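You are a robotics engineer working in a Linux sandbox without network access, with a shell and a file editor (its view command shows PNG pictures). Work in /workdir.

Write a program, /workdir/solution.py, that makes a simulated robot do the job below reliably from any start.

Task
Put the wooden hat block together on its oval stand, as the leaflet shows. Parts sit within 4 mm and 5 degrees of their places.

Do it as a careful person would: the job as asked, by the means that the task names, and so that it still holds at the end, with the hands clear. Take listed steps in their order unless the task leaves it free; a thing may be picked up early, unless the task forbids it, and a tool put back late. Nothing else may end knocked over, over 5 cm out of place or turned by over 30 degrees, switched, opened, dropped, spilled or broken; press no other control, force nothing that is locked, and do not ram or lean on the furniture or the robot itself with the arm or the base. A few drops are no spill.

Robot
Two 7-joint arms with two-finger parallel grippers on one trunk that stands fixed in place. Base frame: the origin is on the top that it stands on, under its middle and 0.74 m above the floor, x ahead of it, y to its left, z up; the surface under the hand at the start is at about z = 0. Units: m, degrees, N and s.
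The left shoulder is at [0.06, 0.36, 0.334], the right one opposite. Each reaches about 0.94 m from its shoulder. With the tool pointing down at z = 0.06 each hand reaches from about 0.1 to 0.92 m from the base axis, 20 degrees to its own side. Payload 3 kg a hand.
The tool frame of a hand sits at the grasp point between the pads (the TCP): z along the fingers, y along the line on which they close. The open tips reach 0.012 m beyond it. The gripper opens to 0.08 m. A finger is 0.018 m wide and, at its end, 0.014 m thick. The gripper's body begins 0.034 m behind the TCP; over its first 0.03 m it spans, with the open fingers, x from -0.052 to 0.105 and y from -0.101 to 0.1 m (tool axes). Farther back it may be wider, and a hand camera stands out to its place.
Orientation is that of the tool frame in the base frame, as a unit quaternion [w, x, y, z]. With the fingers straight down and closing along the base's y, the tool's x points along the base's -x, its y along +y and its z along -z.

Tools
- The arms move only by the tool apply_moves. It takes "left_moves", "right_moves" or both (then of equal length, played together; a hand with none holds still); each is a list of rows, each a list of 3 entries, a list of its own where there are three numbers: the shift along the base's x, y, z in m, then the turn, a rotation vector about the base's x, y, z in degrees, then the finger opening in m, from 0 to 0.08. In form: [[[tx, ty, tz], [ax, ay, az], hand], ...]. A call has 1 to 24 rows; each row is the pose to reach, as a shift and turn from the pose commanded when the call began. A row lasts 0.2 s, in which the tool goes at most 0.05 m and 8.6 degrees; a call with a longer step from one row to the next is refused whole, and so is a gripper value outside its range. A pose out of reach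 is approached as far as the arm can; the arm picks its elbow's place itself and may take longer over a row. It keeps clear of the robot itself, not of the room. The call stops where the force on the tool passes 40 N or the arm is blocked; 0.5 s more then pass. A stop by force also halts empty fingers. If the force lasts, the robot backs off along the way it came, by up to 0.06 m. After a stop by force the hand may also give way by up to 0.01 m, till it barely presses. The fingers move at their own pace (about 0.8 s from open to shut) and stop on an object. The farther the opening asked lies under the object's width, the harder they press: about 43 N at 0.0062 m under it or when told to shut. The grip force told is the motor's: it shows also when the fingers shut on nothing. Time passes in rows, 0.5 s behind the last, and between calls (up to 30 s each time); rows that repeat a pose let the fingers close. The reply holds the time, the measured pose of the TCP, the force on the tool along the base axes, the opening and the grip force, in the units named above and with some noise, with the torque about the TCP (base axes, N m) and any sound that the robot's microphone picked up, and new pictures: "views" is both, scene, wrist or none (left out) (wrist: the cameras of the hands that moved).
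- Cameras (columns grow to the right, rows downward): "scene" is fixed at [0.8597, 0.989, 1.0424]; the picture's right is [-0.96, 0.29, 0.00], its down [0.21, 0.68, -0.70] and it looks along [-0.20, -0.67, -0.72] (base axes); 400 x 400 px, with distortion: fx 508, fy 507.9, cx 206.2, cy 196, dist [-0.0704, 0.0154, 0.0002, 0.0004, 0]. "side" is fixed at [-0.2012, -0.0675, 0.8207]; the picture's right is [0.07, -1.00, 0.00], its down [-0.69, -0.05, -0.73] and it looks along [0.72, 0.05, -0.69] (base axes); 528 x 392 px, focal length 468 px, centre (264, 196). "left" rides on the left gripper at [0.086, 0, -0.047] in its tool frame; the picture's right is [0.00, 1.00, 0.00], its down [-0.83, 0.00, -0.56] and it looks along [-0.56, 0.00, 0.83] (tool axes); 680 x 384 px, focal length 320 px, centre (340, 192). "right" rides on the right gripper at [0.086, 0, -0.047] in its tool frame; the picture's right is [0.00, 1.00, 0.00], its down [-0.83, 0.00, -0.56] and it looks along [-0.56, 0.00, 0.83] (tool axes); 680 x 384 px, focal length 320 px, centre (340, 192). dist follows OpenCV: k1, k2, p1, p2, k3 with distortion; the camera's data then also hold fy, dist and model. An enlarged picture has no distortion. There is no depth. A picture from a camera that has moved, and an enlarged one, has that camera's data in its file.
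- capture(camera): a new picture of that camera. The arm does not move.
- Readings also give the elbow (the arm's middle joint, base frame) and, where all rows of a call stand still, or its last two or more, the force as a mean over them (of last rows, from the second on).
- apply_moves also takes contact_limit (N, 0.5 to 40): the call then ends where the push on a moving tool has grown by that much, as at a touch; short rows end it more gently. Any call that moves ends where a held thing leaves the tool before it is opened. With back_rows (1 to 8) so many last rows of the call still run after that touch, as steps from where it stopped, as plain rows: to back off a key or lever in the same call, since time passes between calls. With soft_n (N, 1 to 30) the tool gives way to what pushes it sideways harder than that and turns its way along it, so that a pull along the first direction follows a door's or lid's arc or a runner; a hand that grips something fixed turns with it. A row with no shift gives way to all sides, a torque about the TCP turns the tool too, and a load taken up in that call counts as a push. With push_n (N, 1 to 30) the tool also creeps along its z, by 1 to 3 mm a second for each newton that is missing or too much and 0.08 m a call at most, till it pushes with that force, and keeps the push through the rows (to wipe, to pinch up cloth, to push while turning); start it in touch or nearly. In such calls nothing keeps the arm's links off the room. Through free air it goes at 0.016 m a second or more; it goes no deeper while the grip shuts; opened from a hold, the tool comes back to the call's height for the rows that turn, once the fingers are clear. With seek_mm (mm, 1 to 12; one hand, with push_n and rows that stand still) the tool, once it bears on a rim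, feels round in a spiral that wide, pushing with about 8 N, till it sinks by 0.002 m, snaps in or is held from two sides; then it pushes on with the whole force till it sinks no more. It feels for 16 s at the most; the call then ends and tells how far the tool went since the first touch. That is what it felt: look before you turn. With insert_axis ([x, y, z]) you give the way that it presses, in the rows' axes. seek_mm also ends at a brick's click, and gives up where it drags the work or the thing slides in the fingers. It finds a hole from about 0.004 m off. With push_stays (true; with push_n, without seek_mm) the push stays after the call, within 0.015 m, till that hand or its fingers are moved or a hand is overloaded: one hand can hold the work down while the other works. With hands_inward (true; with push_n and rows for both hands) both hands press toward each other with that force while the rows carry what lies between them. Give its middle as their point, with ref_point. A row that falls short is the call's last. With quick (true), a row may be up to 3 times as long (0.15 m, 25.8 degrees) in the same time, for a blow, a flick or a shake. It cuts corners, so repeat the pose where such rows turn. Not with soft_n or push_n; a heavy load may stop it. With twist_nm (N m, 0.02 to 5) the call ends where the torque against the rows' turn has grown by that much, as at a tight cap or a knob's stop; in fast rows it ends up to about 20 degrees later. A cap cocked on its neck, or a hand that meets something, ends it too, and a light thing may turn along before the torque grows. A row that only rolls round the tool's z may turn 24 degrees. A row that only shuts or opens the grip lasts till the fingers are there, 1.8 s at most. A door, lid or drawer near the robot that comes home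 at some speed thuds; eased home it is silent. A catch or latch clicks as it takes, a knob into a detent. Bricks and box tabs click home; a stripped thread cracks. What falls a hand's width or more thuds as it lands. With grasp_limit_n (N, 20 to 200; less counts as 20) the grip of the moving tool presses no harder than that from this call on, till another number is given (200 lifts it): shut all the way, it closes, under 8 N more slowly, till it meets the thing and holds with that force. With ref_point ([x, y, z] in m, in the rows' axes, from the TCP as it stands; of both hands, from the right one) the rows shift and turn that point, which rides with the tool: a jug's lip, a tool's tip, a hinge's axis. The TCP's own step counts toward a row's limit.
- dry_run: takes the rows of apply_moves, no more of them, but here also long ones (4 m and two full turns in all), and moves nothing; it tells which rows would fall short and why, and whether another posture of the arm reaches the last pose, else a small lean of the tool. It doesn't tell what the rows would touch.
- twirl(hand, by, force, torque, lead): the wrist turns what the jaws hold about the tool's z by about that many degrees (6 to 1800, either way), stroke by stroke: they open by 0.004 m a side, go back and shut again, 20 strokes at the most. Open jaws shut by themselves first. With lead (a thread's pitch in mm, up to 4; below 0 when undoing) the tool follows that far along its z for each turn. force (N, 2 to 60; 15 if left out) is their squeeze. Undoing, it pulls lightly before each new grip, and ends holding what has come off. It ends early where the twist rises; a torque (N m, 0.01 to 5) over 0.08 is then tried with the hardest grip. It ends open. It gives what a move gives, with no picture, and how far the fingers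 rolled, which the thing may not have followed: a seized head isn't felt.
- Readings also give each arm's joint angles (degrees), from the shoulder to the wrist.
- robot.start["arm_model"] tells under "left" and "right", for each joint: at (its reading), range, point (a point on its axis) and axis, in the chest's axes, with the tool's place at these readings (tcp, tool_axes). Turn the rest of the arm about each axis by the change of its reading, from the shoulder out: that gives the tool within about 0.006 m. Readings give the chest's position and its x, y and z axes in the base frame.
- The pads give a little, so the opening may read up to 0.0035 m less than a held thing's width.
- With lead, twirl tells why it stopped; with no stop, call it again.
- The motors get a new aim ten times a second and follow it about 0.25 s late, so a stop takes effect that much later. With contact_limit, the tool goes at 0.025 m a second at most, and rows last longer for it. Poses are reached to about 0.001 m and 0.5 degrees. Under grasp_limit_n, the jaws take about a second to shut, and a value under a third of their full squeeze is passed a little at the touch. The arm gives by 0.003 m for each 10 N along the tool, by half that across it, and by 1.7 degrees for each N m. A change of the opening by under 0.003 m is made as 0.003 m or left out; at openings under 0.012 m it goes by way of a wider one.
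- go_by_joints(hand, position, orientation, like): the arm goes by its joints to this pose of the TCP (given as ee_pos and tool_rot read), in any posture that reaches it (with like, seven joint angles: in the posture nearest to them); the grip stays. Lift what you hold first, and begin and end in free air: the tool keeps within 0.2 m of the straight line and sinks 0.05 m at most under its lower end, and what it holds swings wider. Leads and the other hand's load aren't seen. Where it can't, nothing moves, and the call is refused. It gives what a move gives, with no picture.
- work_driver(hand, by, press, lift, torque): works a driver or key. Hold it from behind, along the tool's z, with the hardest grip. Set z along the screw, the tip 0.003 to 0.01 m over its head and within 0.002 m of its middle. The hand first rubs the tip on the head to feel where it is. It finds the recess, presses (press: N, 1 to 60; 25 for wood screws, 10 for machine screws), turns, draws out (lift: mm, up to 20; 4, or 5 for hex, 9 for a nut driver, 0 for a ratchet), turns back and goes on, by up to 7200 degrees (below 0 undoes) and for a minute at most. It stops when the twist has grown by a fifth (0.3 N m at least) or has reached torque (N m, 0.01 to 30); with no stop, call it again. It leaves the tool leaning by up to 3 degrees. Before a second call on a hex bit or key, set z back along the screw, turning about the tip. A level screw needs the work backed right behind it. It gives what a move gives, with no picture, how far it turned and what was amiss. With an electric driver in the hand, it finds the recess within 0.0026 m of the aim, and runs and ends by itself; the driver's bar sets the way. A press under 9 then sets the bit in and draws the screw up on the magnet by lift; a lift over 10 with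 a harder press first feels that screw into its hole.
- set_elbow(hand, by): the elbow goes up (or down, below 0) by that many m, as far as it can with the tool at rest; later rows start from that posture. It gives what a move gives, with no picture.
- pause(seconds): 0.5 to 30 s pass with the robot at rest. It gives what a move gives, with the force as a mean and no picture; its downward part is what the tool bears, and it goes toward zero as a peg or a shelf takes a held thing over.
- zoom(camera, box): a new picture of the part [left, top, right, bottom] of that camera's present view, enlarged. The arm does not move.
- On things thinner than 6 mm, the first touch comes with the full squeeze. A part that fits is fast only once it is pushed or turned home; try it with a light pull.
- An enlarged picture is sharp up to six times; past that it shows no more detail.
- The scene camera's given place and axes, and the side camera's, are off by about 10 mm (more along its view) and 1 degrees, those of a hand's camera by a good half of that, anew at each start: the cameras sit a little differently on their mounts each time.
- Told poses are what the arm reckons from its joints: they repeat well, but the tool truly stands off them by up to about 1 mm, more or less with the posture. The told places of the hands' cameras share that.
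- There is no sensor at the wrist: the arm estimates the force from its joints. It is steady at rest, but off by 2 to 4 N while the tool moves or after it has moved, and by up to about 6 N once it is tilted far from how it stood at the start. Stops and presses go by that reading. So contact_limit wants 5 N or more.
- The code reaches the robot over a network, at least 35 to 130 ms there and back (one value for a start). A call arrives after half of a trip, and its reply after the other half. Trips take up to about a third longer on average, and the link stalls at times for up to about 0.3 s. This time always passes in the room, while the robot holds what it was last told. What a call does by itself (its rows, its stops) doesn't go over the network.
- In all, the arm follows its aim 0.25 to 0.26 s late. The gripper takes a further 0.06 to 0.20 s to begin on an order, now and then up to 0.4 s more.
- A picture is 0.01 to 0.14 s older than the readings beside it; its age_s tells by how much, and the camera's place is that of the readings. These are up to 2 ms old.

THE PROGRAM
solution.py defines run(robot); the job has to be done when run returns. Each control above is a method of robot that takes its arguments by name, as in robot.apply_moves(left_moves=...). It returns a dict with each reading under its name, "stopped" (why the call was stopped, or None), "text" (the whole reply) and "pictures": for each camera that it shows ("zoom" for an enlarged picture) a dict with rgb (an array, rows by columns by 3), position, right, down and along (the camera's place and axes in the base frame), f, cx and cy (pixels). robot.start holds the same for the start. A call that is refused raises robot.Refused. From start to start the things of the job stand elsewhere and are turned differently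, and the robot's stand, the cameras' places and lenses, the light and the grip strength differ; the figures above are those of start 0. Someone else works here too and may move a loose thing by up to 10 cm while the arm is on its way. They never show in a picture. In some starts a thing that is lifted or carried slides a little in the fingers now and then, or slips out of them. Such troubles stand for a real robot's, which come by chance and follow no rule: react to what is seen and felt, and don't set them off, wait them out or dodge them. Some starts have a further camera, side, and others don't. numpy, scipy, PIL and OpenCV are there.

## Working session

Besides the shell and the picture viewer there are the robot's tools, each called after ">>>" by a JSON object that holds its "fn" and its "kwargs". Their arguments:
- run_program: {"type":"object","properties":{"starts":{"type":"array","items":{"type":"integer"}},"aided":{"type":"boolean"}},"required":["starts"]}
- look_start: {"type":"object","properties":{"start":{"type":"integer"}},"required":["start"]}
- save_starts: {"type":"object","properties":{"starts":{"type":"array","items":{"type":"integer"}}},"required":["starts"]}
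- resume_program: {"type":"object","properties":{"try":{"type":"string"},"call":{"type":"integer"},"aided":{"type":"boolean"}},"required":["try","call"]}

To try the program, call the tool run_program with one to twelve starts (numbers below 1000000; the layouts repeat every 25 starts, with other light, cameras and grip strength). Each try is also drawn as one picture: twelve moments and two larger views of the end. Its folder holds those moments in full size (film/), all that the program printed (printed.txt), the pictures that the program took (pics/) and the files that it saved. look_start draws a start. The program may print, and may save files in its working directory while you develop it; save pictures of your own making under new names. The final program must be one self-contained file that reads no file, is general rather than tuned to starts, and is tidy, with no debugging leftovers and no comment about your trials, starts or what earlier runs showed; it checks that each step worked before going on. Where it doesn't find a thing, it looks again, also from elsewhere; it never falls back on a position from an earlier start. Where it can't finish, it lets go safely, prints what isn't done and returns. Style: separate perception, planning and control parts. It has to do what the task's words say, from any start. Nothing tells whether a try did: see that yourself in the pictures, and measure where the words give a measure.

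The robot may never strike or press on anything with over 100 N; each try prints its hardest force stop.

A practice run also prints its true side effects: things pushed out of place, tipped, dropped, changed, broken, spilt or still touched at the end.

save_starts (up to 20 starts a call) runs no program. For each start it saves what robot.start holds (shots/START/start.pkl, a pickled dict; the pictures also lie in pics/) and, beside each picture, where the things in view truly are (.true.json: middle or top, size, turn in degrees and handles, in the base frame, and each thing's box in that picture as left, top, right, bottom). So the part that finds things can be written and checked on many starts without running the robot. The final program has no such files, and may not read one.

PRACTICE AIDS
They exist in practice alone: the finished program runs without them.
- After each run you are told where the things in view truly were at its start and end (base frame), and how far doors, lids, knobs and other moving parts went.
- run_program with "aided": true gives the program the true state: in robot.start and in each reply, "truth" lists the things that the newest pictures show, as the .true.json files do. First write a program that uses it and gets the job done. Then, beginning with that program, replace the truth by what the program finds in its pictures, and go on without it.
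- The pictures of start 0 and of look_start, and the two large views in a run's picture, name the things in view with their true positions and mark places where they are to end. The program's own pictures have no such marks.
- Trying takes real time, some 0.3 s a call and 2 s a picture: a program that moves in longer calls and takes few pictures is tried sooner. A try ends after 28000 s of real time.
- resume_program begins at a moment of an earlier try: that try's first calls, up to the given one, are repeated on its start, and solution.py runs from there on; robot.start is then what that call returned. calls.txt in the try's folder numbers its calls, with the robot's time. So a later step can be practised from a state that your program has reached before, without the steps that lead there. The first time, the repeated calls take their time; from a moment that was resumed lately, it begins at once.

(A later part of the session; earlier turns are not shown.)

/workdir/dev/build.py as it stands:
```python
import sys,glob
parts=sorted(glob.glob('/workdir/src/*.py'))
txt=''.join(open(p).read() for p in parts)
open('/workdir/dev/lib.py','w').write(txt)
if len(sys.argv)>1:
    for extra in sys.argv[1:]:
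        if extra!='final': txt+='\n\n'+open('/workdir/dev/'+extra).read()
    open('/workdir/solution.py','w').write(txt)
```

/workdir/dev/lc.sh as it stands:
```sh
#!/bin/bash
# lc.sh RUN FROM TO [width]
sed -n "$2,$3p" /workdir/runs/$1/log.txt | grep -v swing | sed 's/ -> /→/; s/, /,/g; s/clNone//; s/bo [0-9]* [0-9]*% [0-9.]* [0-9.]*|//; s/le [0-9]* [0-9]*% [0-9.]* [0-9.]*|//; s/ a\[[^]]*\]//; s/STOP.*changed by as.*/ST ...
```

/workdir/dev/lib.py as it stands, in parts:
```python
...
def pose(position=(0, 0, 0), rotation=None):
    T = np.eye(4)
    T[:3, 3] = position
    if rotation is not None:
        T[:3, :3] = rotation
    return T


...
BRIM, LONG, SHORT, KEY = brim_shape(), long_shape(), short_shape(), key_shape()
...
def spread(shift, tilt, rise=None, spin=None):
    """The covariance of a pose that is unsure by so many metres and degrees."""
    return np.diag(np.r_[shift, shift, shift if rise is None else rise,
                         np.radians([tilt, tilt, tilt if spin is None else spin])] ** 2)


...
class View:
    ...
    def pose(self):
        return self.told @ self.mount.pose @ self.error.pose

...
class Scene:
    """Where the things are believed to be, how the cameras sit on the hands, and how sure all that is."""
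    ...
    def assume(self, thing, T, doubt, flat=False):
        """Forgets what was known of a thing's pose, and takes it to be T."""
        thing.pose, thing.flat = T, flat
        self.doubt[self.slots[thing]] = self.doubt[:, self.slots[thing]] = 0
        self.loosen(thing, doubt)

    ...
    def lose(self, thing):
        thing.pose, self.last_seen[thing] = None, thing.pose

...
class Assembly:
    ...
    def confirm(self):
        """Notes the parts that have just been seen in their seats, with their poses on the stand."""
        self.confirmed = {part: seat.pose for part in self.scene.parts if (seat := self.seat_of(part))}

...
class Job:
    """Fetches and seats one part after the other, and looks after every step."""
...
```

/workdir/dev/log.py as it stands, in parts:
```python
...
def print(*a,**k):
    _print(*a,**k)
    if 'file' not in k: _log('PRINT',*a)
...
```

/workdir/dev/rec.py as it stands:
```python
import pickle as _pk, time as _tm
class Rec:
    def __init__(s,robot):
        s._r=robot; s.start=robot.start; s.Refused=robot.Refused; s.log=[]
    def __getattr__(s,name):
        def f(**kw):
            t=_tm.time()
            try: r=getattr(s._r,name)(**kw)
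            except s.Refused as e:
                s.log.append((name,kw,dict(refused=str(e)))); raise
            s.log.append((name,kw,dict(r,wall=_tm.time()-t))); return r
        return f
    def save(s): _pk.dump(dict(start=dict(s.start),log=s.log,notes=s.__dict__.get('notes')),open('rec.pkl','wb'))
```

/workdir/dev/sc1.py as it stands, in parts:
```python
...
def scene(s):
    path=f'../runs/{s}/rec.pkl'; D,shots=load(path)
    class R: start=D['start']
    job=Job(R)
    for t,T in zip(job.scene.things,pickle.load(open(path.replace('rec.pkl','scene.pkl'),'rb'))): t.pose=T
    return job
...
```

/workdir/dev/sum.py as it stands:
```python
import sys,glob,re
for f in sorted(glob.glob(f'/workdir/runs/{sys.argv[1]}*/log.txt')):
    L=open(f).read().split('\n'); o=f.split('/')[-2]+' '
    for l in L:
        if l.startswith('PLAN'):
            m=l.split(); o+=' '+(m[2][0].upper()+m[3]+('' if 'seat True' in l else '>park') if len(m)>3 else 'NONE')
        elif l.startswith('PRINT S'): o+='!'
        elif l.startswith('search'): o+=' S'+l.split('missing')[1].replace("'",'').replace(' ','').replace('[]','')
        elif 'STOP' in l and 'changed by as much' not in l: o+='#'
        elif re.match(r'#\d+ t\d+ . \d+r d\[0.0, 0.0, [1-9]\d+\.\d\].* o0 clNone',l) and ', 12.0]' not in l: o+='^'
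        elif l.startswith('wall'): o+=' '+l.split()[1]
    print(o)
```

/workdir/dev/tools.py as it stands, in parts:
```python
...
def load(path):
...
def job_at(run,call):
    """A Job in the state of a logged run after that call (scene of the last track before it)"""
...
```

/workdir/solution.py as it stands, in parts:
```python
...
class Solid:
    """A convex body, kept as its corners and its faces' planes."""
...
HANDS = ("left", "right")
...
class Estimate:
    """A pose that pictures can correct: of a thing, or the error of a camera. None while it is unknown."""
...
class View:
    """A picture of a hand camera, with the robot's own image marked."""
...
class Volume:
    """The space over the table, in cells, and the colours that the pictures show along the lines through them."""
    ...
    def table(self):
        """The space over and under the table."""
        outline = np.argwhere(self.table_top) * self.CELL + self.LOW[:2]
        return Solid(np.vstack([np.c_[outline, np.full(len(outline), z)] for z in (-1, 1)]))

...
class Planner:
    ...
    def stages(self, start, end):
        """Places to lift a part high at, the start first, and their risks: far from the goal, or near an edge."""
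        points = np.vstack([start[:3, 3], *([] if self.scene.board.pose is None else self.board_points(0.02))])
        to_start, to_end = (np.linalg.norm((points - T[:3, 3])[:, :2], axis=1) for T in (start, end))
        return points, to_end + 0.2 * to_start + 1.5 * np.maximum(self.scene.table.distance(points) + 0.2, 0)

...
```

```bash
cd /workdir/dev && export OMP_NUM_THREADS=1 OPENBLAS_NUM_THREADS=1 && cat o2.txt | tail -2; tail -22 ../runs/046_start49/log.txt | cut -c1-150; tail -4 ../runs/046_start49/calls.txt | cut -c1-150; python - <<'E'
from tools import *
j=job_at('046_start49',133)
poses=[None if t.pose is None else t.pose.round(6).tolist() for t in j.scene.things]
mounts=[m.pose.round(6).tolist() for m in j.scene.mounts.values()]
open('hook2.py','w').write(f'''
_init2=Job.__init__
def _seed(self,robot):
    _init2(self,robot)
    for t,T in zip(self.scene.things,{poses}):
        if T is not None:
            T=np.array(T); T[:3,:3]=Rotation.from_matrix(T[:3,:3]).as_matrix()
            flat=T[2,2]>.9995; self.scene.assume(t,T,Scene.SEATED if flat else Scene.RELEASED,flat)
    for m,T in zip(self.scene.mounts.values(),{mounts}):
        T=np.array(T); T[:3,:3]=Rotation.from_matrix(T[:3,:3]).as_matrix(); self.scene.assume(m,T,spread(.0005,.05))
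    self.assembly.confirm()
    self.scene.lose([p for p in self.scene.parts if p.shape is KEY][0])
Job.__init__=_seed
''')
print([(t.shape.name[:2],None if t.pose is None else t.pose[:3,3]) for t in j.scene.things])
E
python build.py rec.py log.py hook2.py; grep -n "start\[" ../src/e_control.py
```

```text
8 14s [] 0.6mm 1.31
58 15s [] 34.8mm 1.31
#117 t225 r 4r d[58.4, -48.3, 0.0] a[0.0, 0.0, 0.0] o0 clNone -> [514.7, 20.7, 152.2] F[1.0, 0.2, -1.7] w49.3  
#118 swing l [0.4, 0.52, 0.5]
#119 swing l [0.22, 0.09, 0.42]
#120 swing l [0.22, 0.09, 0.34]
  track 2v 0.3s bo 93 99% 0.9 0.1|le 24 93% 0.1 0.0|st 155 91% 0.0 0.1|br 257 86% 0.3 0.2|br 426 78% 0.0 0.1|*lo 270 90% 0.7 0.3|lo 111 64% 0.8 0.5|sh
#123 t232 r 2r d[0.3, -0.0, -11.9] a[-0.2, 0.1, -0.2] o0 cl12.0 -> [514.9, 21.1, 140.7] F[0.5, -1.3, -1.7] w49.3  
  track 2v 0.3s bo 93 99% 0.2 0.0|le 19 98% 0.1 0.0|st 157 89% 0.0 0.1|br 260 82% 0.1 0.0|br 423 81% 0.0 0.0|*lo 262 89% 0.2 0.1|lo 105 78% 1.1 1.0|sh
#126 t234 r 1r d[0.0, -0.3, -0.1] a[-0.2, 0.0, -0.2] o0 cl12.0 -> [514.9, 21.1, 140.9] F[0.4, -1.3, -1.8] w49.3  
#127 t236 r 2r d[0.1, -0.3, -37.8] a[-0.2, 0.0, -0.2] o0 cl9.0 -> [515.3, 20.6, 103.3] F[0.4, 0.7, -1.6] w49.3  
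#128 t237 r 1r d[9.7, 0.1, -0.7] a[-0.0, -0.2, 0.3] o0 cl9.0 -> [524.7, 20.6, 102.1] F[0.4, -0.1, -1.0] w49.3  
#129 t238 r 1r d[0.3, 0.1, -4.5] a[-0.0, -0.2, 0.3] o0 cl9.0 -> [525.0, 20.9, 101.9] F[0.5, -0.3, -0.8] w49.3 STOP stopped in row 1 (right hand): the 
#130 t239 r 3r d[0.0, 0.0, 0.0] a[0, 0, 0] o59 clNone -> [525.1, 20.9, 101.9] F[0.5, 0.0, 1.8] w59.5  
#131 t241 r 8r d[-0.1, 0.4, 108.1] a[0.0, 0.0, 0.0] o59 clNone -> [524.9, 20.6, 210.2] F[-0.2, -0.2, 1.0] w59.5  
  track 2v 0.5s bo 644 97% 0.9 0.1|le 71 73% 0.4 0.0|st 168 89% 0.1 0.0|br 326 88% 0.5 0.1|br 328 82% 0.1 0.0|lo 263 82% 0.4 0.3|lo 186 73% 0.7 0.4|sh
SEATED br -0.3 -0.9 -0.1|br 0.5 0.4 -0.2|lo 0.5 1.5 -0.2|
PLAN 0.2s None
STROKE 23s [0.494, 0.232, 0.011] 172 CD None
STROKE 7s [0.527, 0.227, 0.009] -8 CD None
#134 swing l [0.4, 0.52, 0.42]
#135 swing r [0.4, -0.52, 0.42]
PRINT Not done: there is no way to take hold of the long crown piece. Not in place: long crown piece, short crown piece, short crown piece, key piece
wall 386s calls 135
132 241.4 s capture
133 241.5 s zoom
134 274.8 s go_by_joints
135 277.5 s go_by_joints
[('bo', array([ 0.473,  0.022, -0.001])), ('le', array([0.174, 0.073, 0.001])), ('st', array([0.473, 0.022, 0.011])), ('br', array([0.475, 0.088, 0.027])), ('br', array([ 0.473, -0.044,  0.027])), ('lo', array([0.525, 0.021, 0.027])), ('lo', array([0.447, 0.238, 0.034])), ('sh', array([0.602, 0.207, 0.011])), ('sh', array([0.574, 0.293, 0.013])), ('ke', array([0.584, 0.388, 0.011]))]
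65:        lens = self.robot.start["pictures"][hand]
```

```bash
cd /workdir/dev && cat ../src/e_control.py; cat hook1.py | head -30; ls ../runs | grep -E "^04[0-5]"; head -3 ../runs/043_start44/calls.txt; head -5 ../runs/043_start44/log.txt | cut -c1-120
```

```text
# ======================================================================================
# Control: the robot's readings and moves
# ======================================================================================

class Setback(Exception):
    """A step didn't work; the job goes on from a fresh look."""


class Body:
    """The robot, with poses in place of its rows and readings."""

    ROWS_PER_CALL = 20

    def __init__(self, robot):
        self.robot, self.state = robot, robot.start
        chest = pose(self.state["chest position"], np.array(self.state["chest axes"]).T)
        self.chains = {hand: Chain(self.state["arm_model"][hand], chest) for hand in HANDS}
        self.openings = dict.fromkeys(HANDS, FULL_OPENING)

    def call(self, control, **arguments):
        try:
            reply = getattr(self.robot, control)(**arguments)
        except self.robot.Refused as refusal:
            raise Setback(f"{control} was refused: {refusal}")
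        self.state = {**self.state, **reply}
        return reply

    def tool(self, hand):
        w, x, y, z = self.state[hand + "_tool_rot"]
        return pose(self.state[hand + "_ee_pos"], Rotation.from_quat([x, y, z, w]).as_matrix())

    def joints(self, hand):
        return np.array(self.state[hand + "_joint angles"])

    def width(self, hand):
        return self.state[hand + "_width"]

    def force(self, hand):
        return np.array(self.state[hand + "_wrist_force"])

    def clouds(self, hand):
        return self.chains[hand].clouds(self.joints(hand), self.width(hand))

    def move(self, hand, poses, step=0.03, **options):
        """Takes the tool through the poses in straight lines; tells why it stopped early, if it did."""
        path = [self.tool(hand)] + in_steps([self.tool(hand), *poses], step, 250 * step)
        for first in range(0, len(path) - 1, self.ROWS_PER_CALL):
            twists = [twist_between(path[first], T) for T in path[first + 1:first + 1 + self.ROWS_PER_CALL]]
            rows = [[t[:3].tolist(), np.degrees(t[3:]).tolist(), self.openings[hand]] for t in twists]
            stopped = self.call("apply_moves", **{hand + "_moves": rows}, **options)["stopped"]
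            if stopped:
                return stopped
        return None

    def set_opening(self, hand, opening):
        self.openings[hand] = opening
        self.call("apply_moves", **{hand + "_moves": [[[0, 0, 0], [0, 0, 0], opening]] * 3})

    def picture(self, hand, of=None):
        """A new picture of the hand's camera; enlarged to show the given points, if there are any."""
        if of is None:
            return self.call("capture", camera=hand)["pictures"][hand]
        lens = self.robot.start["pictures"][hand]
        size, local = np.array(lens["rgb"].shape[1::-1]), apply(inverse(self.tool(hand) @ CAMERA_ON_TOOL), of)
        pixels = local[:, :2] / local[:, 2:] * lens["f"] + [lens["cx"], lens["cy"]]
        box = np.clip([pixels.min(0) - 8, pixels.max(0) + 8], 0, size)
        return self.call("zoom", camera=hand, box=np.int32(box).ravel().tolist())["pictures"]["zoom"]

    def swing(self, hand, q):
        """Takes the arm to a posture by its joints."""
        T = self.chains[hand].forward(q)[2][0]
        x, y, z, w = Rotation.from_matrix(T[:3, :3]).as_quat()
        reply = self.call("go_by_joints", hand=hand, position=T[:3, 3].tolist(), orientation=[w, x, y, z],
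                          like=q.tolist())
        if reply["stopped"] or gap_between(self.tool(hand), T)[0] > 0.02:
            raise Setback(f"the {hand} arm didn't arrive: {reply['stopped']}")
# dev only: corrupt the belief once or twice to exercise the recoveries
_dl0=Job.deliver; _done=set()
def _dlv(self):
    _dl0(self); n=len(self.assembly.confirmed)
    if n==3 and 3 not in _done:
        _done.add(3); c=self.scene.stand.pose[:3,3].copy()
        for t in (self.scene.stand,*self.assembly.confirmed): t.pose=shifted(spun(t.pose,c,20),(0.01,-0.05,0))
        self.scene.lose(self.scene.stand); print('HOOK block belief shifted')
    if n==6 and 6 not in _done:
        _done.add(6); p=self.scene.parts[2]; self.assembly.confirmed.pop(p); self._force=p
        so=Assembly.seat_of
        def seat_of(a,part): return None if part is self._force else so(a,part)
        Assembly.seat_of=seat_of; print('HOOK long piece declared unseated')
Job.deliver=_dlv
_f0=Job.fetch
def _ft(self,tr):
    _f0(self,tr)
    if tr.part is getattr(self,'_force',None): self._force=None
Job.fetch=_ft
040_start44
041_start42
042_start44
043_start44
044_start42
045_start42
1 1.5 s go_by_joints
2 3.9 s go_by_joints
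3 5.7 s go_by_joints
#1 swing r [0.4, -0.52, 0.42]
#2 swing l [0.49, 0.45, 0.47]
#4 swing l [0.45, 0.15, 0.47]
#6 swing l [0.54, 0.15, 0.49]
#8 swing l [0.54, 0.54, 0.46]
```

```bash
cd /workdir/dev && export OMP_NUM_THREADS=1 OPENBLAS_NUM_THREADS=1 && python - <<'E'
import pickle,numpy as np
D=pickle.load(open('../runs/046_start49/rec.pkl','rb'))
am=D['start']['arm_model']
def plain(x): return {k:plain(v) for k,v in x.items()} if isinstance(x,dict) else np.asarray(x).tolist()
s=open('hook2.py').read().replace("    _init2(self,robot)\n",f"    robot.start=dict(robot.start); robot.start.setdefault('arm_model',{plain(am)})\n    robot.start['pictures']={{h:robot._r.capture(camera=h)['pictures'][h] for h in HANDS}}\n    _init2(self,robot)\n")
open('hook2.py','w').write(s)
E
python build.py rec.py log.py hook2.py && python -c "import ast;ast.parse(open('/workdir/solution.py').read())"
```

```text
(no output)
```

>>> {"fn": "resume_program", "kwargs": {"try": "046_start49", "call": 133}}

```text
start 49: the program ran to its end; ended at 264 s after 13 calls; force stops 0; side effects: none; picture: runs/048_start49/film.png
truly, at the start (base frame, m): oval block stand middle [0.474, 0.022, 0.03], turned 89.0 degrees; brim half middle [0.471, -0.187, 0.026], turned -91.0 degrees; brim half middle [0.47, -0.313, 0.026], turned -91.0 degrees; long crown piece middle [0.355, 0.301, 0.063], turned -87.0 degrees; long crown piece middle [0.443, 0.341, 0.063], turned -95.0 degrees; short crown piece middle [0.603, 0.206, 0.063], turned -20.0 degrees; short crown piece middle [0.567, 0.296, 0.063], turned 86.0 degrees; key piece middle [0.585, 0.387, 0.073], turned 31.0 degrees; hat board middle [0.474, 0.022, 0.006], turned 89.0 degrees; leaflet middle [0.176, 0.071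, 0.133], turned 88.0 degrees
truly, at the end (base frame, m): oval block stand middle [0.474, 0.022, 0.03], turned 89.0 degrees; brim half middle [0.474, -0.045, 0.042], turned -91.0 degrees; brim half middle [0.475, 0.088, 0.042], turned 89.0 degrees; long crown piece middle [0.525, 0.021, 0.079], turned -91.0 degrees; long crown piece middle [0.498, 0.231, 0.036], turned -98.0 degrees; short crown piece middle [0.603, 0.206, 0.063], turned -20.0 degrees; short crown piece middle [0.577, 0.293, 0.064], turned 100.0 degrees; key piece middle [0.585, 0.387, 0.073], turned 31.0 degrees
Traceback (most recent call last):
  File "solution.py", line 2401, in run
    try: _run(robot)
         ~~~~^^^^^^^
  File "solution.py", line 2331, in run
    job.work()
    ~~~~~~~~^^
  File "solution.py", line 1989, in work
    self.survey()
    ~~~~~~~~~~~^^
  File "solution.py", line 2100, in survey
    self.scene.search(views, self.assembly.vacancies())
    ~~~~~~~~~~~~~~~~~^^^^^^^^^^^^^^^^^^^^^^^^^^^^^^^^^^
  File "solution.py", line 2361, in g
    t=_tm.time(); r=f(self,*a,**k); after(self,r,_tm.time()-t,*a,**k); return r
                    ~^^^^^^^^^^^^^
  File "solution.py", line 924, in search
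    self.table = self.table or volume.table()
                               ^^^^^^^^^^^^
AttributeError: 'NoneType' object has no attribute 'table'
```

```bash
cd /workdir/dev && export OMP_NUM_THREADS=1 OPENBLAS_NUM_THREADS=1 && python - <<'E'
from tools import *
sh,poses,mounts=pickle.load(open('/tmp/sv/49.pkl','rb'))
M={h:Estimate(pose=m) for h,m in zip(HANDS,mounts)}
t=Volume([View(x['pic'],M[x['cam']],x['clouds']) for x in sh]).table()
s=open('hook2.py').read()
if 'scene.table' not in s: s=s.replace("    self.assembly.confirm()\n",f"    self.assembly.confirm(); self.scene.table=Solid(np.array({t.corners.round(4).tolist()}))\n")
open('hook2.py','w').write(s)
E
python build.py rec.py log.py hook2.py && grep -c "scene.table=" ../solution.py
```

```text
1
```

>>> {"fn": "resume_program", "kwargs": {"try": "046_start49", "call": 133}}

```text
start 49: the program ran to its end; ended at 1166 s after 377 calls; force stops 1, the hardest at 40 N; side effects: none; picture: runs/049_start49/film.png
truly, at the start (base frame, m): oval block stand middle [0.474, 0.022, 0.03], turned 89.0 degrees; brim half middle [0.471, -0.187, 0.026], turned -91.0 degrees; brim half middle [0.47, -0.313, 0.026], turned -91.0 degrees; long crown piece middle [0.355, 0.301, 0.063], turned -87.0 degrees; long crown piece middle [0.443, 0.341, 0.063], turned -95.0 degrees; short crown piece middle [0.603, 0.206, 0.063], turned -20.0 degrees; short crown piece middle [0.567, 0.296, 0.063], turned 86.0 degrees; key piece middle [0.585, 0.387, 0.073], turned 31.0 degrees; hat board middle [0.474, 0.022, 0.006], turned 89.0 degrees; leaflet middle [0.176, 0.071, 0.133], turned 88.0 degrees
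truly, at the end (base frame, m): oval block stand middle [0.474, 0.021, 0.03], turned 89.0 degrees; brim half middle [0.474, -0.046, 0.042], turned -91.0 degrees; brim half middle [0.476, 0.087, 0.042], turned 89.0 degrees; long crown piece middle [0.526, 0.02, 0.079], turned -91.0 degrees; long crown piece middle [0.424, 0.021, 0.079], turned 89.0 degrees; short crown piece middle [0.474, -0.043, 0.079], turned -91.0 degrees; short crown piece middle [0.476, 0.084, 0.079], turned 89.0 degrees; key piece middle [0.475, 0.02, 0.089], turned 90.0 degrees
The hat block is put together.
```

```bash
cd /workdir/dev && python sum.py 049; grep -n "STROKE\|PLAN" ../runs/049_start49/log.txt | grep -v "PLAN.*None" | cut -c1-150; grep -n "STOP" ../runs/049_start49/log.txt | grep -v "changed by as" | cut -c1-230
```

```text
049_start49  S NONE# NONE NONE S NONE^ S NONE S NONE S NONE S NONE# S NONE S NONE S NONE## S NONE^ S Llo Lsh Rsh# Lke 1273s
11:STROKE 33s [0.494, 0.232, 0.011] 173 CD None
33:STROKE 66s [0.493, 0.231, 0.011] 172 CD None
56:STROKE 111s [0.493, 0.232, 0.011] 173 CD right 6 [0.414, 0.229, 0.053] z[0.0, 0.0, -1.0] => [0.518, 0.238, 0.036] -148
76:STROKE 16s [0.521, 0.239, 0.011] -154 CD left 6 [0.573, 0.134, 0.053] z[-0.0, -0.0, -1.0] => [0.494, 0.293, 0.036] -154
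94:STROKE 16s [0.494, 0.292, 0.011] -153 CD left 6 [0.548, 0.187, 0.053] z[-0.0, -0.0, -1.0] => [0.467, 0.345, 0.036] -154
112:STROKE 18s [0.467, 0.344, 0.011] -153 CD left 6 [0.526, 0.246, 0.053] z[-0.0, -0.0, -1.0] => [0.44, 0.398, 0.036] -153
130:STROKE 14s [0.438, 0.401, 0.011] -153 CD left 6 [0.492, 0.297, 0.053] z[0.0, -0.0, -1.0] => [0.411, 0.455, 0.036] -153
148:STROKE 7s [0.415, 0.461, 0.0] -162 CD left 6 [0.346, 0.409, 0.046] z[-0.3, -0.1, -1.0] => [0.435, 0.477, 0.025] -123
166:STROKE 10s [0.421, 0.464, 0.0] -158 CD left 6 [0.366, 0.396, 0.042] z[-0.1, -0.3, -1.0] => [0.428, 0.47, 0.025] -123
185:STROKE 7s [0.423, 0.479, 0.0] -124 CD left 6 [0.415, 0.392, 0.042] z[0.1, -0.3, -1.0] => [0.425, 0.488, 0.025] -89
204:STROKE 6s [0.42, 0.494, 0.0] -90 CD left TIP [0.427, 0.583, 0.044] z[-0.2, 0.2, -1.0] => [0.419, 0.424, 0.06] -91
230:STROKE 6s [0.418, 0.486, 0.0] -92 CD left TIP [0.427, 0.576, 0.044] z[-0.2, 0.2, -1.0] => [0.416, 0.424, 0.06] -91
266:PLAN 0.5s left lo at [0.416, 0.423, 0.011] grasp [0.0, 0.0, 0.081] lean 18 seat True [0.423, 0.022, 0.027] q [-8.0, -8.0, 0.0, 145.0, -5.0, 61.0, 
289:PLAN 2.0s left sh at [0.36, -0.16, 0.011] grasp [0.0, 0.0, 0.075] lean 0 seat True [0.474, -0.043, 0.027] q [60.0, 17.0, 0.0, 115.0, 0.0, 48.0, -6
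313:PLAN 1.4s right sh at [0.581, -0.236, 0.011] grasp [0.0, 0.0, 0.075] lean 0 seat True [0.475, 0.085, 0.026] q [13.0, 7.0, -0.0, 129.0, -0.0, 44.0,
337:PLAN 1.6s left ke at [0.585, 0.388, 0.011] grasp [0.0, 0.0, 0.118] lean 0 seat True [0.475, 0.021, 0.026] q [-3.0, 6.0, 0.0, 131.0, 0.0, 43.0, -61
218:#218 t894 l 3r d[-0.5, -10.0, 7.0] a[-0.2, 0.1, -0.0] o0 clNone -> [427.5, 501.6, 114.8] F[2.6, 2.9, 3.8] w0.0 STOP stopped in row 3 (left hand): the force on the tool passed its limit a 
```

```bash
cd /workdir/dev && ./lc.sh 049_start49 204 262 150
```

```text
STROKE [0.42,0.494,0.0] -90 CD left TIP [0.427,0.583,0.044] z[-0.2,0.2,-1.0] => [0.419,0.424,0.06] -91
  track 1v lo 166 94% 0.5 0.6|ke 17 98% 0.3 0.0|
#207 l 3r d[0.0,0.0,0.0] o0 →[439.5,570.1,209.8] F[0.4,-0.6,-0.5] w0.0  
#208 l 7r d[-12.7,13.3,-165.6] o0 cl12.0→[426.9,583.6,44.2] F[1.1,0.2,0.8] w0.0  
#209 l 10r d[0.2,-36.1,-0.0] o0 cl9.0→[427.2,555.8,45.0] F[1.1,0.5,-0.1] w0.0 STOP
#210 l 1r d[0.2,-1.5,-0.8] o0 →[427.1,555.8,45.0] F[0.1,3.9,2.3] w0.0  
#211 l 1r d[-0.0,-0.8,-0.8] o0 →[427.7,555.9,45.1] F[-0.7,8.3,5.0] w0.0  
#212 l 3r d[-0.2,-5.3,12.1] o0 →[427.5,549.2,55.3] F[-0.1,4.8,0.8] w0.0  
#213 l 3r d[-0.1,-7.7,13.3] o0 →[427.5,542.2,69.5] F[1.0,6.1,2.5] w0.0  
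#214 l 3r d[0.1,-7.9,9.9] o0 →[427.3,535.3,79.7] F[0.7,7.5,5.3] w0.0  
#215 l 3r d[0.0,-9.1,9.7] o0 →[427.4,526.5,91.3] F[0.0,11.3,9.5] w0.0  
#216 l 2r d[-0.1,-7.9,7.9] o0 →[427.2,518.2,98.9] F[-1.1,9.3,8.5] w0.0  
#217 l 3r d[-0.4,-9.3,8.5] o0 →[426.9,508.6,107.6] F[-1.7,8.6,9.3] w0.0  
#218 l 3r d[-0.5,-10.0,7.0] o0 →[427.5,501.6,114.8] F[2.6,2.9,3.8] w0.0 STOP stopped in row 3 (left hand): the force on the tool passed its limit a 
#219 l 8r d[12.8,-13.5,95.2] o0 →[439.8,487.1,207.8] F[0.7,-0.5,-0.4] w0.0  
#220 l 3r d[0.0,0.0,0.0] o80 →[439.9,487.2,207.8] F[0.8,-0.5,-0.5] w80.1  
  track 4v st 345 84% 0.2 0.1|br 528 72% 0.1 0.0|br 359 77% 0.1 0.0|lo 245 93% 0.1 0.0|sh 70 93% 0.1 0.0|sh 117 95% 0.2 0.0|ke 240 88% 0.2 0.0|
search 4v missing []
PLAN None
STROKE [0.418,0.486,0.0] -92 CD left TIP [0.427,0.576,0.044] z[-0.2,0.2,-1.0] => [0.416,0.424,0.06] -91
  track 1v lo 166 95% 0.6 0.6|ke 21 95% 0.2 0.0|
#233 l 3r d[0.0,0.0,0.0] o0 →[440.0,562.3,210.2] F[1.1,-0.7,-0.4] w0.0  
#234 l 6r d[-12.6,13.7,-166.0] o0 cl12.0→[427.5,576.4,43.8] F[1.0,-1.1,-0.4] w0.0  
#235 l 8r d[-3.3,-28.9,0.4] o0 cl9.0→[424.6,555.6,45.5] F[0.8,0.8,1.7] w0.0 STOP
#236 l 1r d[0.1,-1.4,-1.3] o0 →[424.6,555.9,44.7] F[0.7,3.4,6.0] w0.0  
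#237 l 1r d[0.1,-0.9,-0.5] o0 →[424.2,555.8,44.7] F[0.1,5.7,6.3] w0.0  
#238 l 3r d[-0.1,-5.8,12.4] o0 →[423.9,549.1,54.9] F[-1.1,5.7,0.4] w0.0  
#239 l 3r d[-0.3,-7.6,13.7] o0 →[423.5,541.7,69.5] F[-0.4,7.4,1.7] w0.0  
#240 l 3r d[-0.2,-7.7,9.8] o0 →[423.6,534.7,79.8] F[-0.3,8.6,5.6] w0.0  
#241 l 3r d[-0.2,-8.7,9.4] o0 →[423.6,526.9,90.2] F[-2.5,9.5,6.7] w0.0  
#242 l 3r d[-0.6,-8.9,8.6] o0 →[423.3,517.5,99.2] F[-1.3,9.3,8.0] w0.0  
#243 l 2r d[-0.4,-8.9,7.9] o0 →[423.2,508.0,107.3] F[-0.7,8.0,9.5] w0.0  
#244 l 2r d[-0.3,-9.9,6.7] o0 →[423.2,498.6,115.6] F[-1.0,8.4,11.9] w0.0  
#245 l 3r d[-0.4,-10.5,5.9] o0 →[423.1,486.7,121.6] F[-0.7,6.0,12.2] w0.0  
#246 l 2r d[-0.3,-10.8,4.1] o0 →[422.8,475.7,125.7] F[0.4,4.0,14.0] w0.0  
#247 l 3r d[-0.1,-12.1,3.4] o0 →[422.8,462.6,128.8] F[-0.1,2.2,10.9] w0.0  
#248 l 2r d[-0.2,-11.9,1.0] o0 →[422.7,451.1,130.1] F[0.3,0.8,12.0] w0.0  
#249 l 3r d[-0.1,-13.1,-0.0] o0 →[422.3,436.3,130.1] F[-0.7,-1.6,14.0] w0.0  
  track 2v lo 304 89% 4.7 4.7|ke 161 76% 0.9 0.1|
#253 l 3r d[-0.1,-7.5,-0.0] o0 →[422.3,429.3,129.3] F[1.6,-2.9,9.4] w0.0  
  track 2v lo 310 88% 0.8 3.9|ke 164 78% 0.3 0.0|
#256 l 6r d[0.0,0.0,10.0] o0 →[420.5,430.0,135.3] F[1.2,-0.4,-0.9] w0.0  
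#257 l 6r d[12.7,-13.3,77.1] o0 →[433.5,416.5,212.5] F[1.0,0.2,-0.3] w0.0  
#258 l 3r d[0.0,0.0,0.0] o80 →[433.7,416.3,212.9] F[1.0,0.1,0.5] w80.1  
```

```bash
cd /workdir/dev && export OMP_NUM_THREADS=1 OPENBLAS_NUM_THREADS=1 && python build.py rec.py log.py && cp -r ../src src_050 && grep -c "_seed" ../solution.py
```

```text
0
```

>>> {"fn": "run_program", "kwargs": {"starts": [65,66,67,68,69,70,83,84]}}

```text
start 65: the program ran to its end; ended at 374 s after 205 calls; force stops 0; side effects: none; picture: runs/050_start65/film.png
truly, at the start (base frame, m): oval block stand middle [0.439, -0.007, 0.03], turned 133.0 degrees; brim half middle [0.581, -0.159, 0.026], turned -47.0 degrees; brim half middle [0.757, -0.267, 0.026], turned 114.0 degrees; long crown piece middle [0.164, 0.086, 0.063], turned -24.0 degrees; long crown piece middle [0.24, 0.184, 0.063], turned 131.0 degrees; short crown piece middle [0.412, 0.245, 0.063], turned -53.0 degrees; short crown piece middle [0.346, 0.292, 0.063], turned -98.0 degrees; key piece middle [0.267, 0.376, 0.073], turned -25.0 degrees; yellow scrap tray middle [0.944, -0.548, 0.013], turned 135.0 degrees; black heel tip middle [1.025, -0.409, 0.005], turned 129.0 degrees
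truly, at the end (base frame, m): oval block stand middle [0.439, -0.007, 0.03], turned 133.0 degrees; brim half middle [0.485, -0.056, 0.042], turned -47.0 degrees; brim half middle [0.393, 0.042, 0.042], turned 133.0 degrees; long crown piece middle [0.477, 0.027, 0.079], turned -47.0 degrees; long crown piece middle [0.402, -0.041, 0.079], turned 133.0 degrees; short crown piece middle [0.395, 0.04, 0.079], turned 133.0 degrees; short crown piece middle [0.483, -0.053, 0.079], turned -47.0 degrees; key piece middle [0.44, -0.006, 0.089], turned -47.0 degrees; leaflet middle [0.254, -0.298, 0.133], turned 137.0 degrees
The hat block is put together.

start 66: the program ran to its end; ended at 986 s after 731 calls; force stops 0; side effects: none; picture: runs/050_start66/film.png
truly, at the start (base frame, m): oval block stand middle [0.533, 0.076, 0.03], turned 91.0 degrees; brim half middle [0.536, -0.133, 0.026], turned -89.0 degrees; brim half middle [0.538, -0.259, 0.026], turned -89.0 degrees; long crown piece middle [0.351, 0.337, 0.061], turned -177.0 degrees; long crown piece middle [0.515, 0.351, 0.063], turned 89.0 degrees; short crown piece middle [0.587, 0.313, 0.063], turned 172.0 degrees; short crown piece middle [0.672, 0.367, 0.063], turned -119.0 degrees; key piece middle [0.561, 0.588, 0.025], turned 178.0 degrees; hat board middle [0.533, 0.076, 0.006], turned 91.0 degrees
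truly, at the end (base frame, m): oval block stand middle [0.533, 0.076, 0.03], turned 91.0 degrees; brim half middle [0.534, 0.009, 0.042], turned -89.0 degrees; brim half middle [0.533, 0.143, 0.042], turned 91.0 degrees; long crown piece middle [0.483, 0.076, 0.079], turned 90.0 degrees; long crown piece middle [0.584, 0.076, 0.079], turned -90.0 degrees; short crown piece middle [0.534, 0.06, 0.054], turned 57.0 degrees; short crown piece middle [0.464, -0.269, 0.036], turned 178.0 degrees; key piece middle [0.561, 0.588, 0.025], turned 178.0 degrees; yellow scrap tray middle [0.48, -0.655, 0.013], turned 90.0 degrees
joints was refused: it found no way there; nothing moved
NOTE 649 right hand out of reach, approached as far as the arm can: row 1 (row 1: the arm is stretched; short by 0.019 m and 0.0 
Setback: go_by_joints was refused: it found no way there; nothing moved
NOTE 656 right hand out of reach, approached as far as the arm can: row 1 (row 1: the arm is stretched; short by 0.019 m and 0.0 
Setback: go_by_joints was refused: it found no way there; nothing moved
NOTE 663 right hand out of reach, approached as far as the arm can: row 1 (row 1: the arm is stretched; short by 0.019 m and 0.0 
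Setback: go_by_joints was refused: it found no way there; nothing moved
NOTE 670 right hand out of reach, approached as far as the arm can: row 1 (row 1: the arm is stretched; short by 0.019 m and 0.0 
Setback: go_by_joints was refused: it found no way there; nothing moved
NOTE 677 right hand out of reach, approached as far as the arm can: row 1 (row 1: the arm is stretched; short by 0.019 m and 0.0 
Setback: go_by_joints was refused: it found no way there; nothing moved
NOTE 684 right hand out of reach, approached as far as the arm can: row 1 (row 1: the arm is stretched; short by 0.019 m and 0.0 
Setback: go_by_joints was refused: it found no way there; nothing moved
NOTE 691 right hand out of reach, approached as far as the arm can: row 1 (row 1: the arm is stretched; short by 0.019 m and 0.0 
Setback: go_by_joints was refused: it found no way there; nothing moved
NOTE 698 right hand out of reach, approached as far as the arm can: row 1 (row 1: the arm is stretched; short by 0.019 m and 0.0 
Setback: go_by_joints was refused: it found no way there; nothing moved
NOTE 705 right hand out of reach, approached as far as the arm can: row 1 (row 1: the arm is stretched; short by 0.019 m and 0.0 
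Setback: go_by_joints was refused: it found no way there; nothing moved
NOTE 712 right hand out of reach, approached as far as the arm can: row 1 (row 1: the arm is stretched; short by 0.019 m and 0.0 
Setback: go_by_joints was refused: it found no way there; nothing moved
NOTE 719 right hand out of reach, approached as far as the arm can: row 1 (row 1: the arm is stretched; short by 0.019 m and 0.0 
Setback: go_by_joints was refused: it found no way there; nothing moved
NOTE 726 right hand out of reach, approached as far as the arm can: row 1 (row 1: the arm is stretched; short by 0.019 m and 0.0 
Not done: too many setbacks. Not in place: short crown piece, short crown piece, key piece

start 67: the program ran to its end; ended at 496 s after 234 calls; force stops 0; side effects: hat end1 on the floor; picture: runs/050_start67/film.png
truly, at the start (base frame, m): oval block stand middle [0.536, -0.034, 0.03], turned -5.0 degrees; brim half middle [0.496, -0.241, 0.026], turned -94.0 degrees; brim half middle [0.487, -0.366, 0.026], turned -94.0 degrees; long crown piece middle [0.327, 0.119, 0.052], turned -108.0 degrees; long crown piece middle [0.514, 0.243, 0.063], turned 84.0 degrees; short crown piece middle [0.648, 0.156, 0.063], turned -118.0 degrees; short crown piece middle [0.619, 0.236, 0.063], turned 83.0 degrees; key piece middle [0.638, 0.35, 0.073], turned 69.0 degrees; hat board middle [0.51, -0.032, 0.006], turned 86.0 degrees
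truly, at the end (base frame, m): oval block stand middle [0.536, -0.034, 0.03], turned -5.0 degrees; brim half middle [0.469, -0.029, 0.042], turned 175.0 degrees; brim half middle [0.603, -0.04, 0.042], turned -5.0 degrees; long crown piece middle [0.532, -0.085, 0.079], turned 175.0 degrees; long crown piece middle [0.54, 0.016, 0.079], turned -5.0 degrees; short crown piece middle [0.473, -0.029, 0.079], turned 175.0 degrees; short crown piece middle [0.907, -0.024, -0.709], turned -172.0 degrees; key piece middle [0.638, 0.35, 0.073], turned 69.0 degrees
Setback: the brim half slipped out of the fingers
Setback: the short crown piece slipped out of the fingers
Setback: the short crown piece slipped out of the fingers
Not done: can't find the short crown piece. Not in place: short crown piece, key piece

start 68: the program ran to its end; ended at 455 s after 244 calls; force stops 0; side effects: none; picture: runs/050_start68/film.png
truly, at the start (base frame, m): oval block stand middle [0.514, 0.078, 0.03], turned 89.0 degrees; brim half middle [0.511, -0.13, 0.026], turned -91.0 degrees; brim half middle [0.456, -0.297, 0.026], turned -90.0 degrees; long crown piece middle [0.382, 0.319, 0.063], turned 76.0 degrees; long crown piece middle [0.502, 0.354, 0.063], turned 87.0 degrees; short crown piece middle [0.601, 0.267, 0.063], turned 93.0 degrees; short crown piece middle [0.607, 0.352, 0.063], turned 86.0 degrees; key piece middle [0.604, 0.48, 0.073], turned -37.0 degrees; hat board middle [0.514, 0.078, 0.006], turned 89.0 degrees
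truly, at the end (base frame, m): oval block stand middle [0.514, 0.078, 0.03], turned 89.0 degrees; brim half middle [0.514, 0.011, 0.042], turned -91.0 degrees; brim half middle [0.515, 0.145, 0.042], turned 89.0 degrees; long crown piece middle [0.463, 0.079, 0.079], turned 90.0 degrees; long crown piece middle [0.565, 0.077, 0.079], turned -90.0 degrees; short crown piece middle [0.514, 0.014, 0.079], turned -90.0 degrees; short crown piece middle [0.514, 0.141, 0.079], turned 90.0 degrees; key piece middle [0.514, 0.078, 0.089], turned -90.0 degrees; yellow scrap tray middle [0.48, -0.655, 0.013], turned 90.0 degrees
Setback: the long crown piece slipped out of the fingers
Setback: the key piece slipped out of the fingers
The hat block is put together.

start 69: the program ran to its end; ended at 417 s after 231 calls; force stops 0; side effects: none; picture: runs/050_start69/film.png
truly, at the start (base frame, m): oval block stand middle [0.532, 0.07, 0.03], turned 91.0 degrees; brim half middle [0.535, -0.139, 0.026], turned -89.0 degrees; brim half middle [0.536, -0.265, 0.026], turned -89.0 degrees; long crown piece middle [0.393, 0.331, 0.063], turned 42.0 degrees; long crown piece middle [0.514, 0.345, 0.063], turned 89.0 degrees; short crown piece middle [0.648, 0.274, 0.063], turned -61.0 degrees; short crown piece middle [0.646, 0.357, 0.063], turned -101.0 degrees; key piece middle [0.586, 0.56, 0.025], turned -35.0 degrees; hat board middle [0.532, 0.07, 0.006], turned 91.0 degrees; leaflet middle [0.167, 0.002, 0.133], turned 89.0 degrees
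truly, at the end (base frame, m): oval block stand middle [0.533, 0.07, 0.03], turned 91.0 degrees; brim half middle [0.534, 0.003, 0.042], turned -90.0 degrees; brim half middle [0.532, 0.137, 0.042], turned 91.0 degrees; long crown piece middle [0.483, 0.07, 0.079], turned 91.0 degrees; long crown piece middle [0.584, 0.07, 0.079], turned -89.0 degrees; short crown piece middle [0.534, 0.007, 0.079], turned -90.0 degrees; short crown piece middle [0.533, 0.134, 0.079], turned 90.0 degrees; key piece middle [0.534, 0.071, 0.089], turned -89.0 degrees; yellow scrap tray middle [0.48, -0.655, 0.013], turned 90.0 degrees
The hat block is put together.

start 70: the program ran to its end; ended at 428 s after 243 calls; force stops 0; side effects: none; picture: runs/050_start70/film.png
truly, at the start (base frame, m): oval block stand middle [0.545, -0.024, 0.03], turned 89.0 degrees; brim half middle [0.543, -0.233, 0.026], turned -91.0 degrees; brim half middle [0.507, -0.405, 0.026], turned 77.0 degrees; long crown piece middle [0.413, 0.292, 0.063], turned 75.0 degrees; long crown piece middle [0.533, 0.251, 0.063], turned 87.0 degrees; short crown piece middle [0.632, 0.165, 0.063], turned 93.0 degrees; short crown piece middle [0.638, 0.25, 0.063], turned 86.0 degrees; key piece middle [0.656, 0.335, 0.073], turned 74.0 degrees; hat board middle [0.545, -0.024, 0.006], turned 89.0 degrees
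truly, at the end (base frame, m): oval block stand middle [0.545, -0.024, 0.03], turned 89.0 degrees; brim half middle [0.545, -0.091, 0.042], turned -91.0 degrees; brim half middle [0.546, 0.043, 0.042], turned 90.0 degrees; long crown piece middle [0.495, -0.024, 0.079], turned 90.0 degrees; long crown piece middle [0.596, -0.025, 0.079], turned -91.0 degrees; short crown piece middle [0.545, -0.088, 0.079], turned -90.0 degrees; short crown piece middle [0.547, 0.04, 0.079], turned 89.0 degrees; key piece middle [0.546, -0.025, 0.089], turned 89.0 degrees
Setback: the short crown piece slipped out of the fingers
The hat block is put together.

start 83: the program ran to its end; ended at 882 s after 402 calls; force stops 0; side effects: none; picture: runs/050_start83/film.png
truly, at the start (base frame, m): oval block stand middle [0.512, 0.073, 0.03], turned 89.0 degrees; brim half middle [0.507, -0.135, 0.026], turned -91.0 degrees; brim half middle [0.502, -0.33, 0.026], turned 64.0 degrees; long crown piece middle [0.277, 0.379, 0.025], turned 84.0 degrees; long crown piece middle [0.465, 0.392, 0.063], turned 69.0 degrees; short crown piece middle [0.602, 0.261, 0.063], turned 93.0 degrees; short crown piece middle [0.634, 0.349, 0.063], turned 62.0 degrees; key piece middle [0.591, 0.46, 0.073], turned -103.0 degrees; hat board middle [0.512, 0.073, 0.006], turned 89.0 degrees
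truly, at the end (base frame, m): oval block stand middle [0.513, 0.073, 0.03], turned 88.0 degrees; brim half middle [0.511, 0.006, 0.042], turned -92.0 degrees; brim half middle [0.515, 0.139, 0.042], turned 88.0 degrees; long crown piece middle [0.564, 0.07, 0.079], turned -92.0 degrees; long crown piece middle [0.462, 0.073, 0.079], turned 89.0 degrees; short crown piece middle [0.515, 0.135, 0.079], turned 88.0 degrees; short crown piece middle [0.511, 0.008, 0.079], turned -92.0 degrees; key piece middle [0.513, 0.072, 0.089], turned -92.0 degrees; yellow scrap tray middle [0.48, -0.655, 0.013], turned 90.0 degrees
The hat block is put together.

start 84: the program ran to its end; ended at 612 s after 256 calls; force stops 0; side effects: hat end0 on the floor; picture: runs/050_start84/film.png
truly, at the start (base frame, m): oval block stand middle [0.515, 0.08, 0.03], turned 87.0 degrees; brim half middle [0.506, -0.128, 0.026], turned -93.0 degrees; brim half middle [0.454, -0.339, 0.025], turned 134.0 degrees; long crown piece middle [0.401, 0.352, 0.063], turned -123.0 degrees; long crown piece middle [0.512, 0.355, 0.063], turned 85.0 degrees; short crown piece middle [0.662, 0.273, 0.063], turned 66.0 degrees; short crown piece middle [0.617, 0.351, 0.063], turned 84.0 degrees; key piece middle [0.574, 0.573, 0.025], turned 166.0 degrees; hat board middle [0.515, 0.08, 0.006], turned 87.0 degrees; leaflet middle [0.183, 0.045, 0.133], turned 83.0 degrees
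truly, at the end (base frame, m): oval block stand middle [0.515, 0.08, 0.03], turned 88.0 degrees; brim half middle [0.513, 0.013, 0.042], turned -92.0 degrees; brim half middle [0.518, 0.147, 0.042], turned 88.0 degrees; long crown piece middle [0.565, 0.08, 0.079], turned -92.0 degrees; long crown piece middle [0.465, 0.082, 0.079], turned 88.0 degrees; short crown piece middle [0.889, 0.162, -0.707], turned -101.0 degrees; short crown piece middle [0.517, 0.144, 0.079], turned 88.0 degrees; key piece middle [0.574, 0.573, 0.025], turned 166.0 degrees; yellow scrap tray middle [0.48, -0.655, 0.013], turned 90.0 degrees
Setback: the short crown piece slipped out of the fingers
Not done: can't find the short crown piece. Not in place: short crown piece, key piece
```

```bash
cd /workdir/dev && python sum.py 050 | cut -c1-260; for r in 67 84; do echo == $r; n=$(grep -n "slipped" ../runs/050_start$r/log.txt | tail -1 | cut -d: -f1); ./lc.sh 050_start$r $((n-17)) $((n+1)) 150 | grep -v "^  track"; done
```

```text
050_start65  S Lbr Rbr# Rlo# Llo Rsh# Rsh# Rke# 514s
050_start66  S Lbr Rbr Rlo^# Llo^ Lsh Lsh!^ S!^ S Rsh!^!^!^!^!^!^!^!^!^!^!^!^!^!^!^!^!^!^!^!^!^!^!^!^!^!^!^!^!^!^!^!^!^!^!^!^!^!^!^!^!^!^!^!^!^!^!^!^!^!^!^!^!^!^!^!^!^!^!^!^!^!^!^!^!^!^!^!^!^!^!^!^!^!^!^# 1356s
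050_start67  S Lbr#! S Rbr# Lbr Rlo# Llo Rsh# Lsh#! S Rsh>park#! S[sh] S[sh] S[sh] 731s
050_start68  S Lbr Rbr Rlo# Llo#! S Llo Lsh Lsh^ Lke#! S Lke 588s
050_start69  S Lbr Rbr# Rlo# Llo Lsh Lsh^ Lke>park Lke 564s
050_start70  S Rbr# Rbr# Rlo# Llo Lke>park Lsh#! S Lsh Lsh^ Lke 579s
050_start83  S Lbr Rbr# Llo NONE S NONE S NONE S NONE S NONE S NONE S NONE S NONE S NONE S NONE#^ S Llo Lsh Lsh Lke 1309s
050_start84  S Lbr Lbr Rlo# Llo Lsh#! S[sh] S[sh] S[sh] Lsh S[sh] S[sh] S[sh] S[sh] S[sh] 1029s
== 67
search 4v missing []
PLAN right sh at [0.477,0.151,0.038] grasp [0.006,0.0,0.073] lean 55 seat False [0.598,-0.367,0.01] q [64.0,14.0,-4.0,123.0,-52.0,40.0,-75.0]
#190 r 5r d[-34.5,31.5,-117.1] o64 cl12.0→[371.0,159.6,93.1] F[0.6,-1.0,3.2] w63.4  
#192 r 4r d[33.0,-3.1,-49.9] o64 cl12.0→[404.1,155.9,43.1] F[-1.5,-1.2,1.9] w63.4  
#193 r 3r d[0.0,0.0,0.0] o0 →[403.9,155.8,43.0] F[-1.5,-1.2,2.0] w50.0  
#194 r 2r d[0.0,0.0,12.0] o0 →[404.4,155.9,55.4] F[-0.8,-2.4,-0.3] w50.0  
#196 r 20r d[53.8,-199.7,230.8] o0 →[457.4,-43.9,286.0] F[-0.8,0.3,-1.8] w50.0  
#197 r 16r d[144.4,-326.4,26.4] o0 →[587.6,-337.1,310.1] F[-0.6,1.8,-0.7] w3.4 STOP stopped in row 15 (right hand): the held thing left the tool; the 
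PRINT Setback: the short crown piece slipped out of the fingers
WITHDRAWN
== 84
#115 l 1r d[-9.6,0.1,0.1] o0 cl9.0→[465.5,80.9,104.8] F[0.4,0.9,-5.4] w49.4  
#116 l 1r d[-0.4,-0.1,-5.7] o0 cl9.0→[465.8,80.6,103.2] F[-0.9,0.6,-3.9] w49.4 STOP
#117 l 3r d[0.0,0.0,0.0] o59 →[465.8,80.6,103.1] F[-1.1,0.6,-1.3] w59.3  
#118 l 8r d[0.1,-0.6,106.9] o59 →[464.8,80.0,210.1] F[-0.6,-2.0,-0.3] w59.3  
SEATED br 1.1 -0.2 0.4|br 0.2 0.6 0.3|lo 0.0 -0.1 0.2|lo -2.7 -0.2 1.1|
PLAN left sh at [0.662,0.273,0.011] grasp [0.0,0.0,0.075] lean 0 seat True [0.518,0.144,0.027] q [8.0,18.0,-0.0,113.0,-0.0,49.0,-15.0]
#124 l 3r d[-0.0,0.5,-64.1] o68 cl12.0→[661.3,273.4,146.1] F[-1.0,0.6,-0.6] w68.4  
#126 l 4r d[0.5,-1.1,-59.7] o68 cl12.0→[662.3,272.4,86.6] F[-0.4,0.0,-1.8] w68.4  
#127 l 3r d[0.0,0.0,0.0] o0 →[662.3,272.4,86.7] F[-0.8,-0.1,-2.0] w53.3  
#128 l 2r d[0.0,0.0,12.0] o0 →[662.0,272.3,98.1] F[-1.0,-2.9,-3.3] w53.3  
#130 l 20r d[-82.6,-101.6,125.3] o0 →[656.8,215.6,202.8] F[-1.3,1.2,-0.9] w0.0 STOP stopped in row 15 (left hand): the held thing left the tool; the c
PRINT Setback: the short crown piece slipped out of the fingers
#131 l 4r d[-0.1,-0.1,80.0] o0 →[656.2,215.4,282.5] F[0.1,-1.9,-0.7] w0.0  
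```

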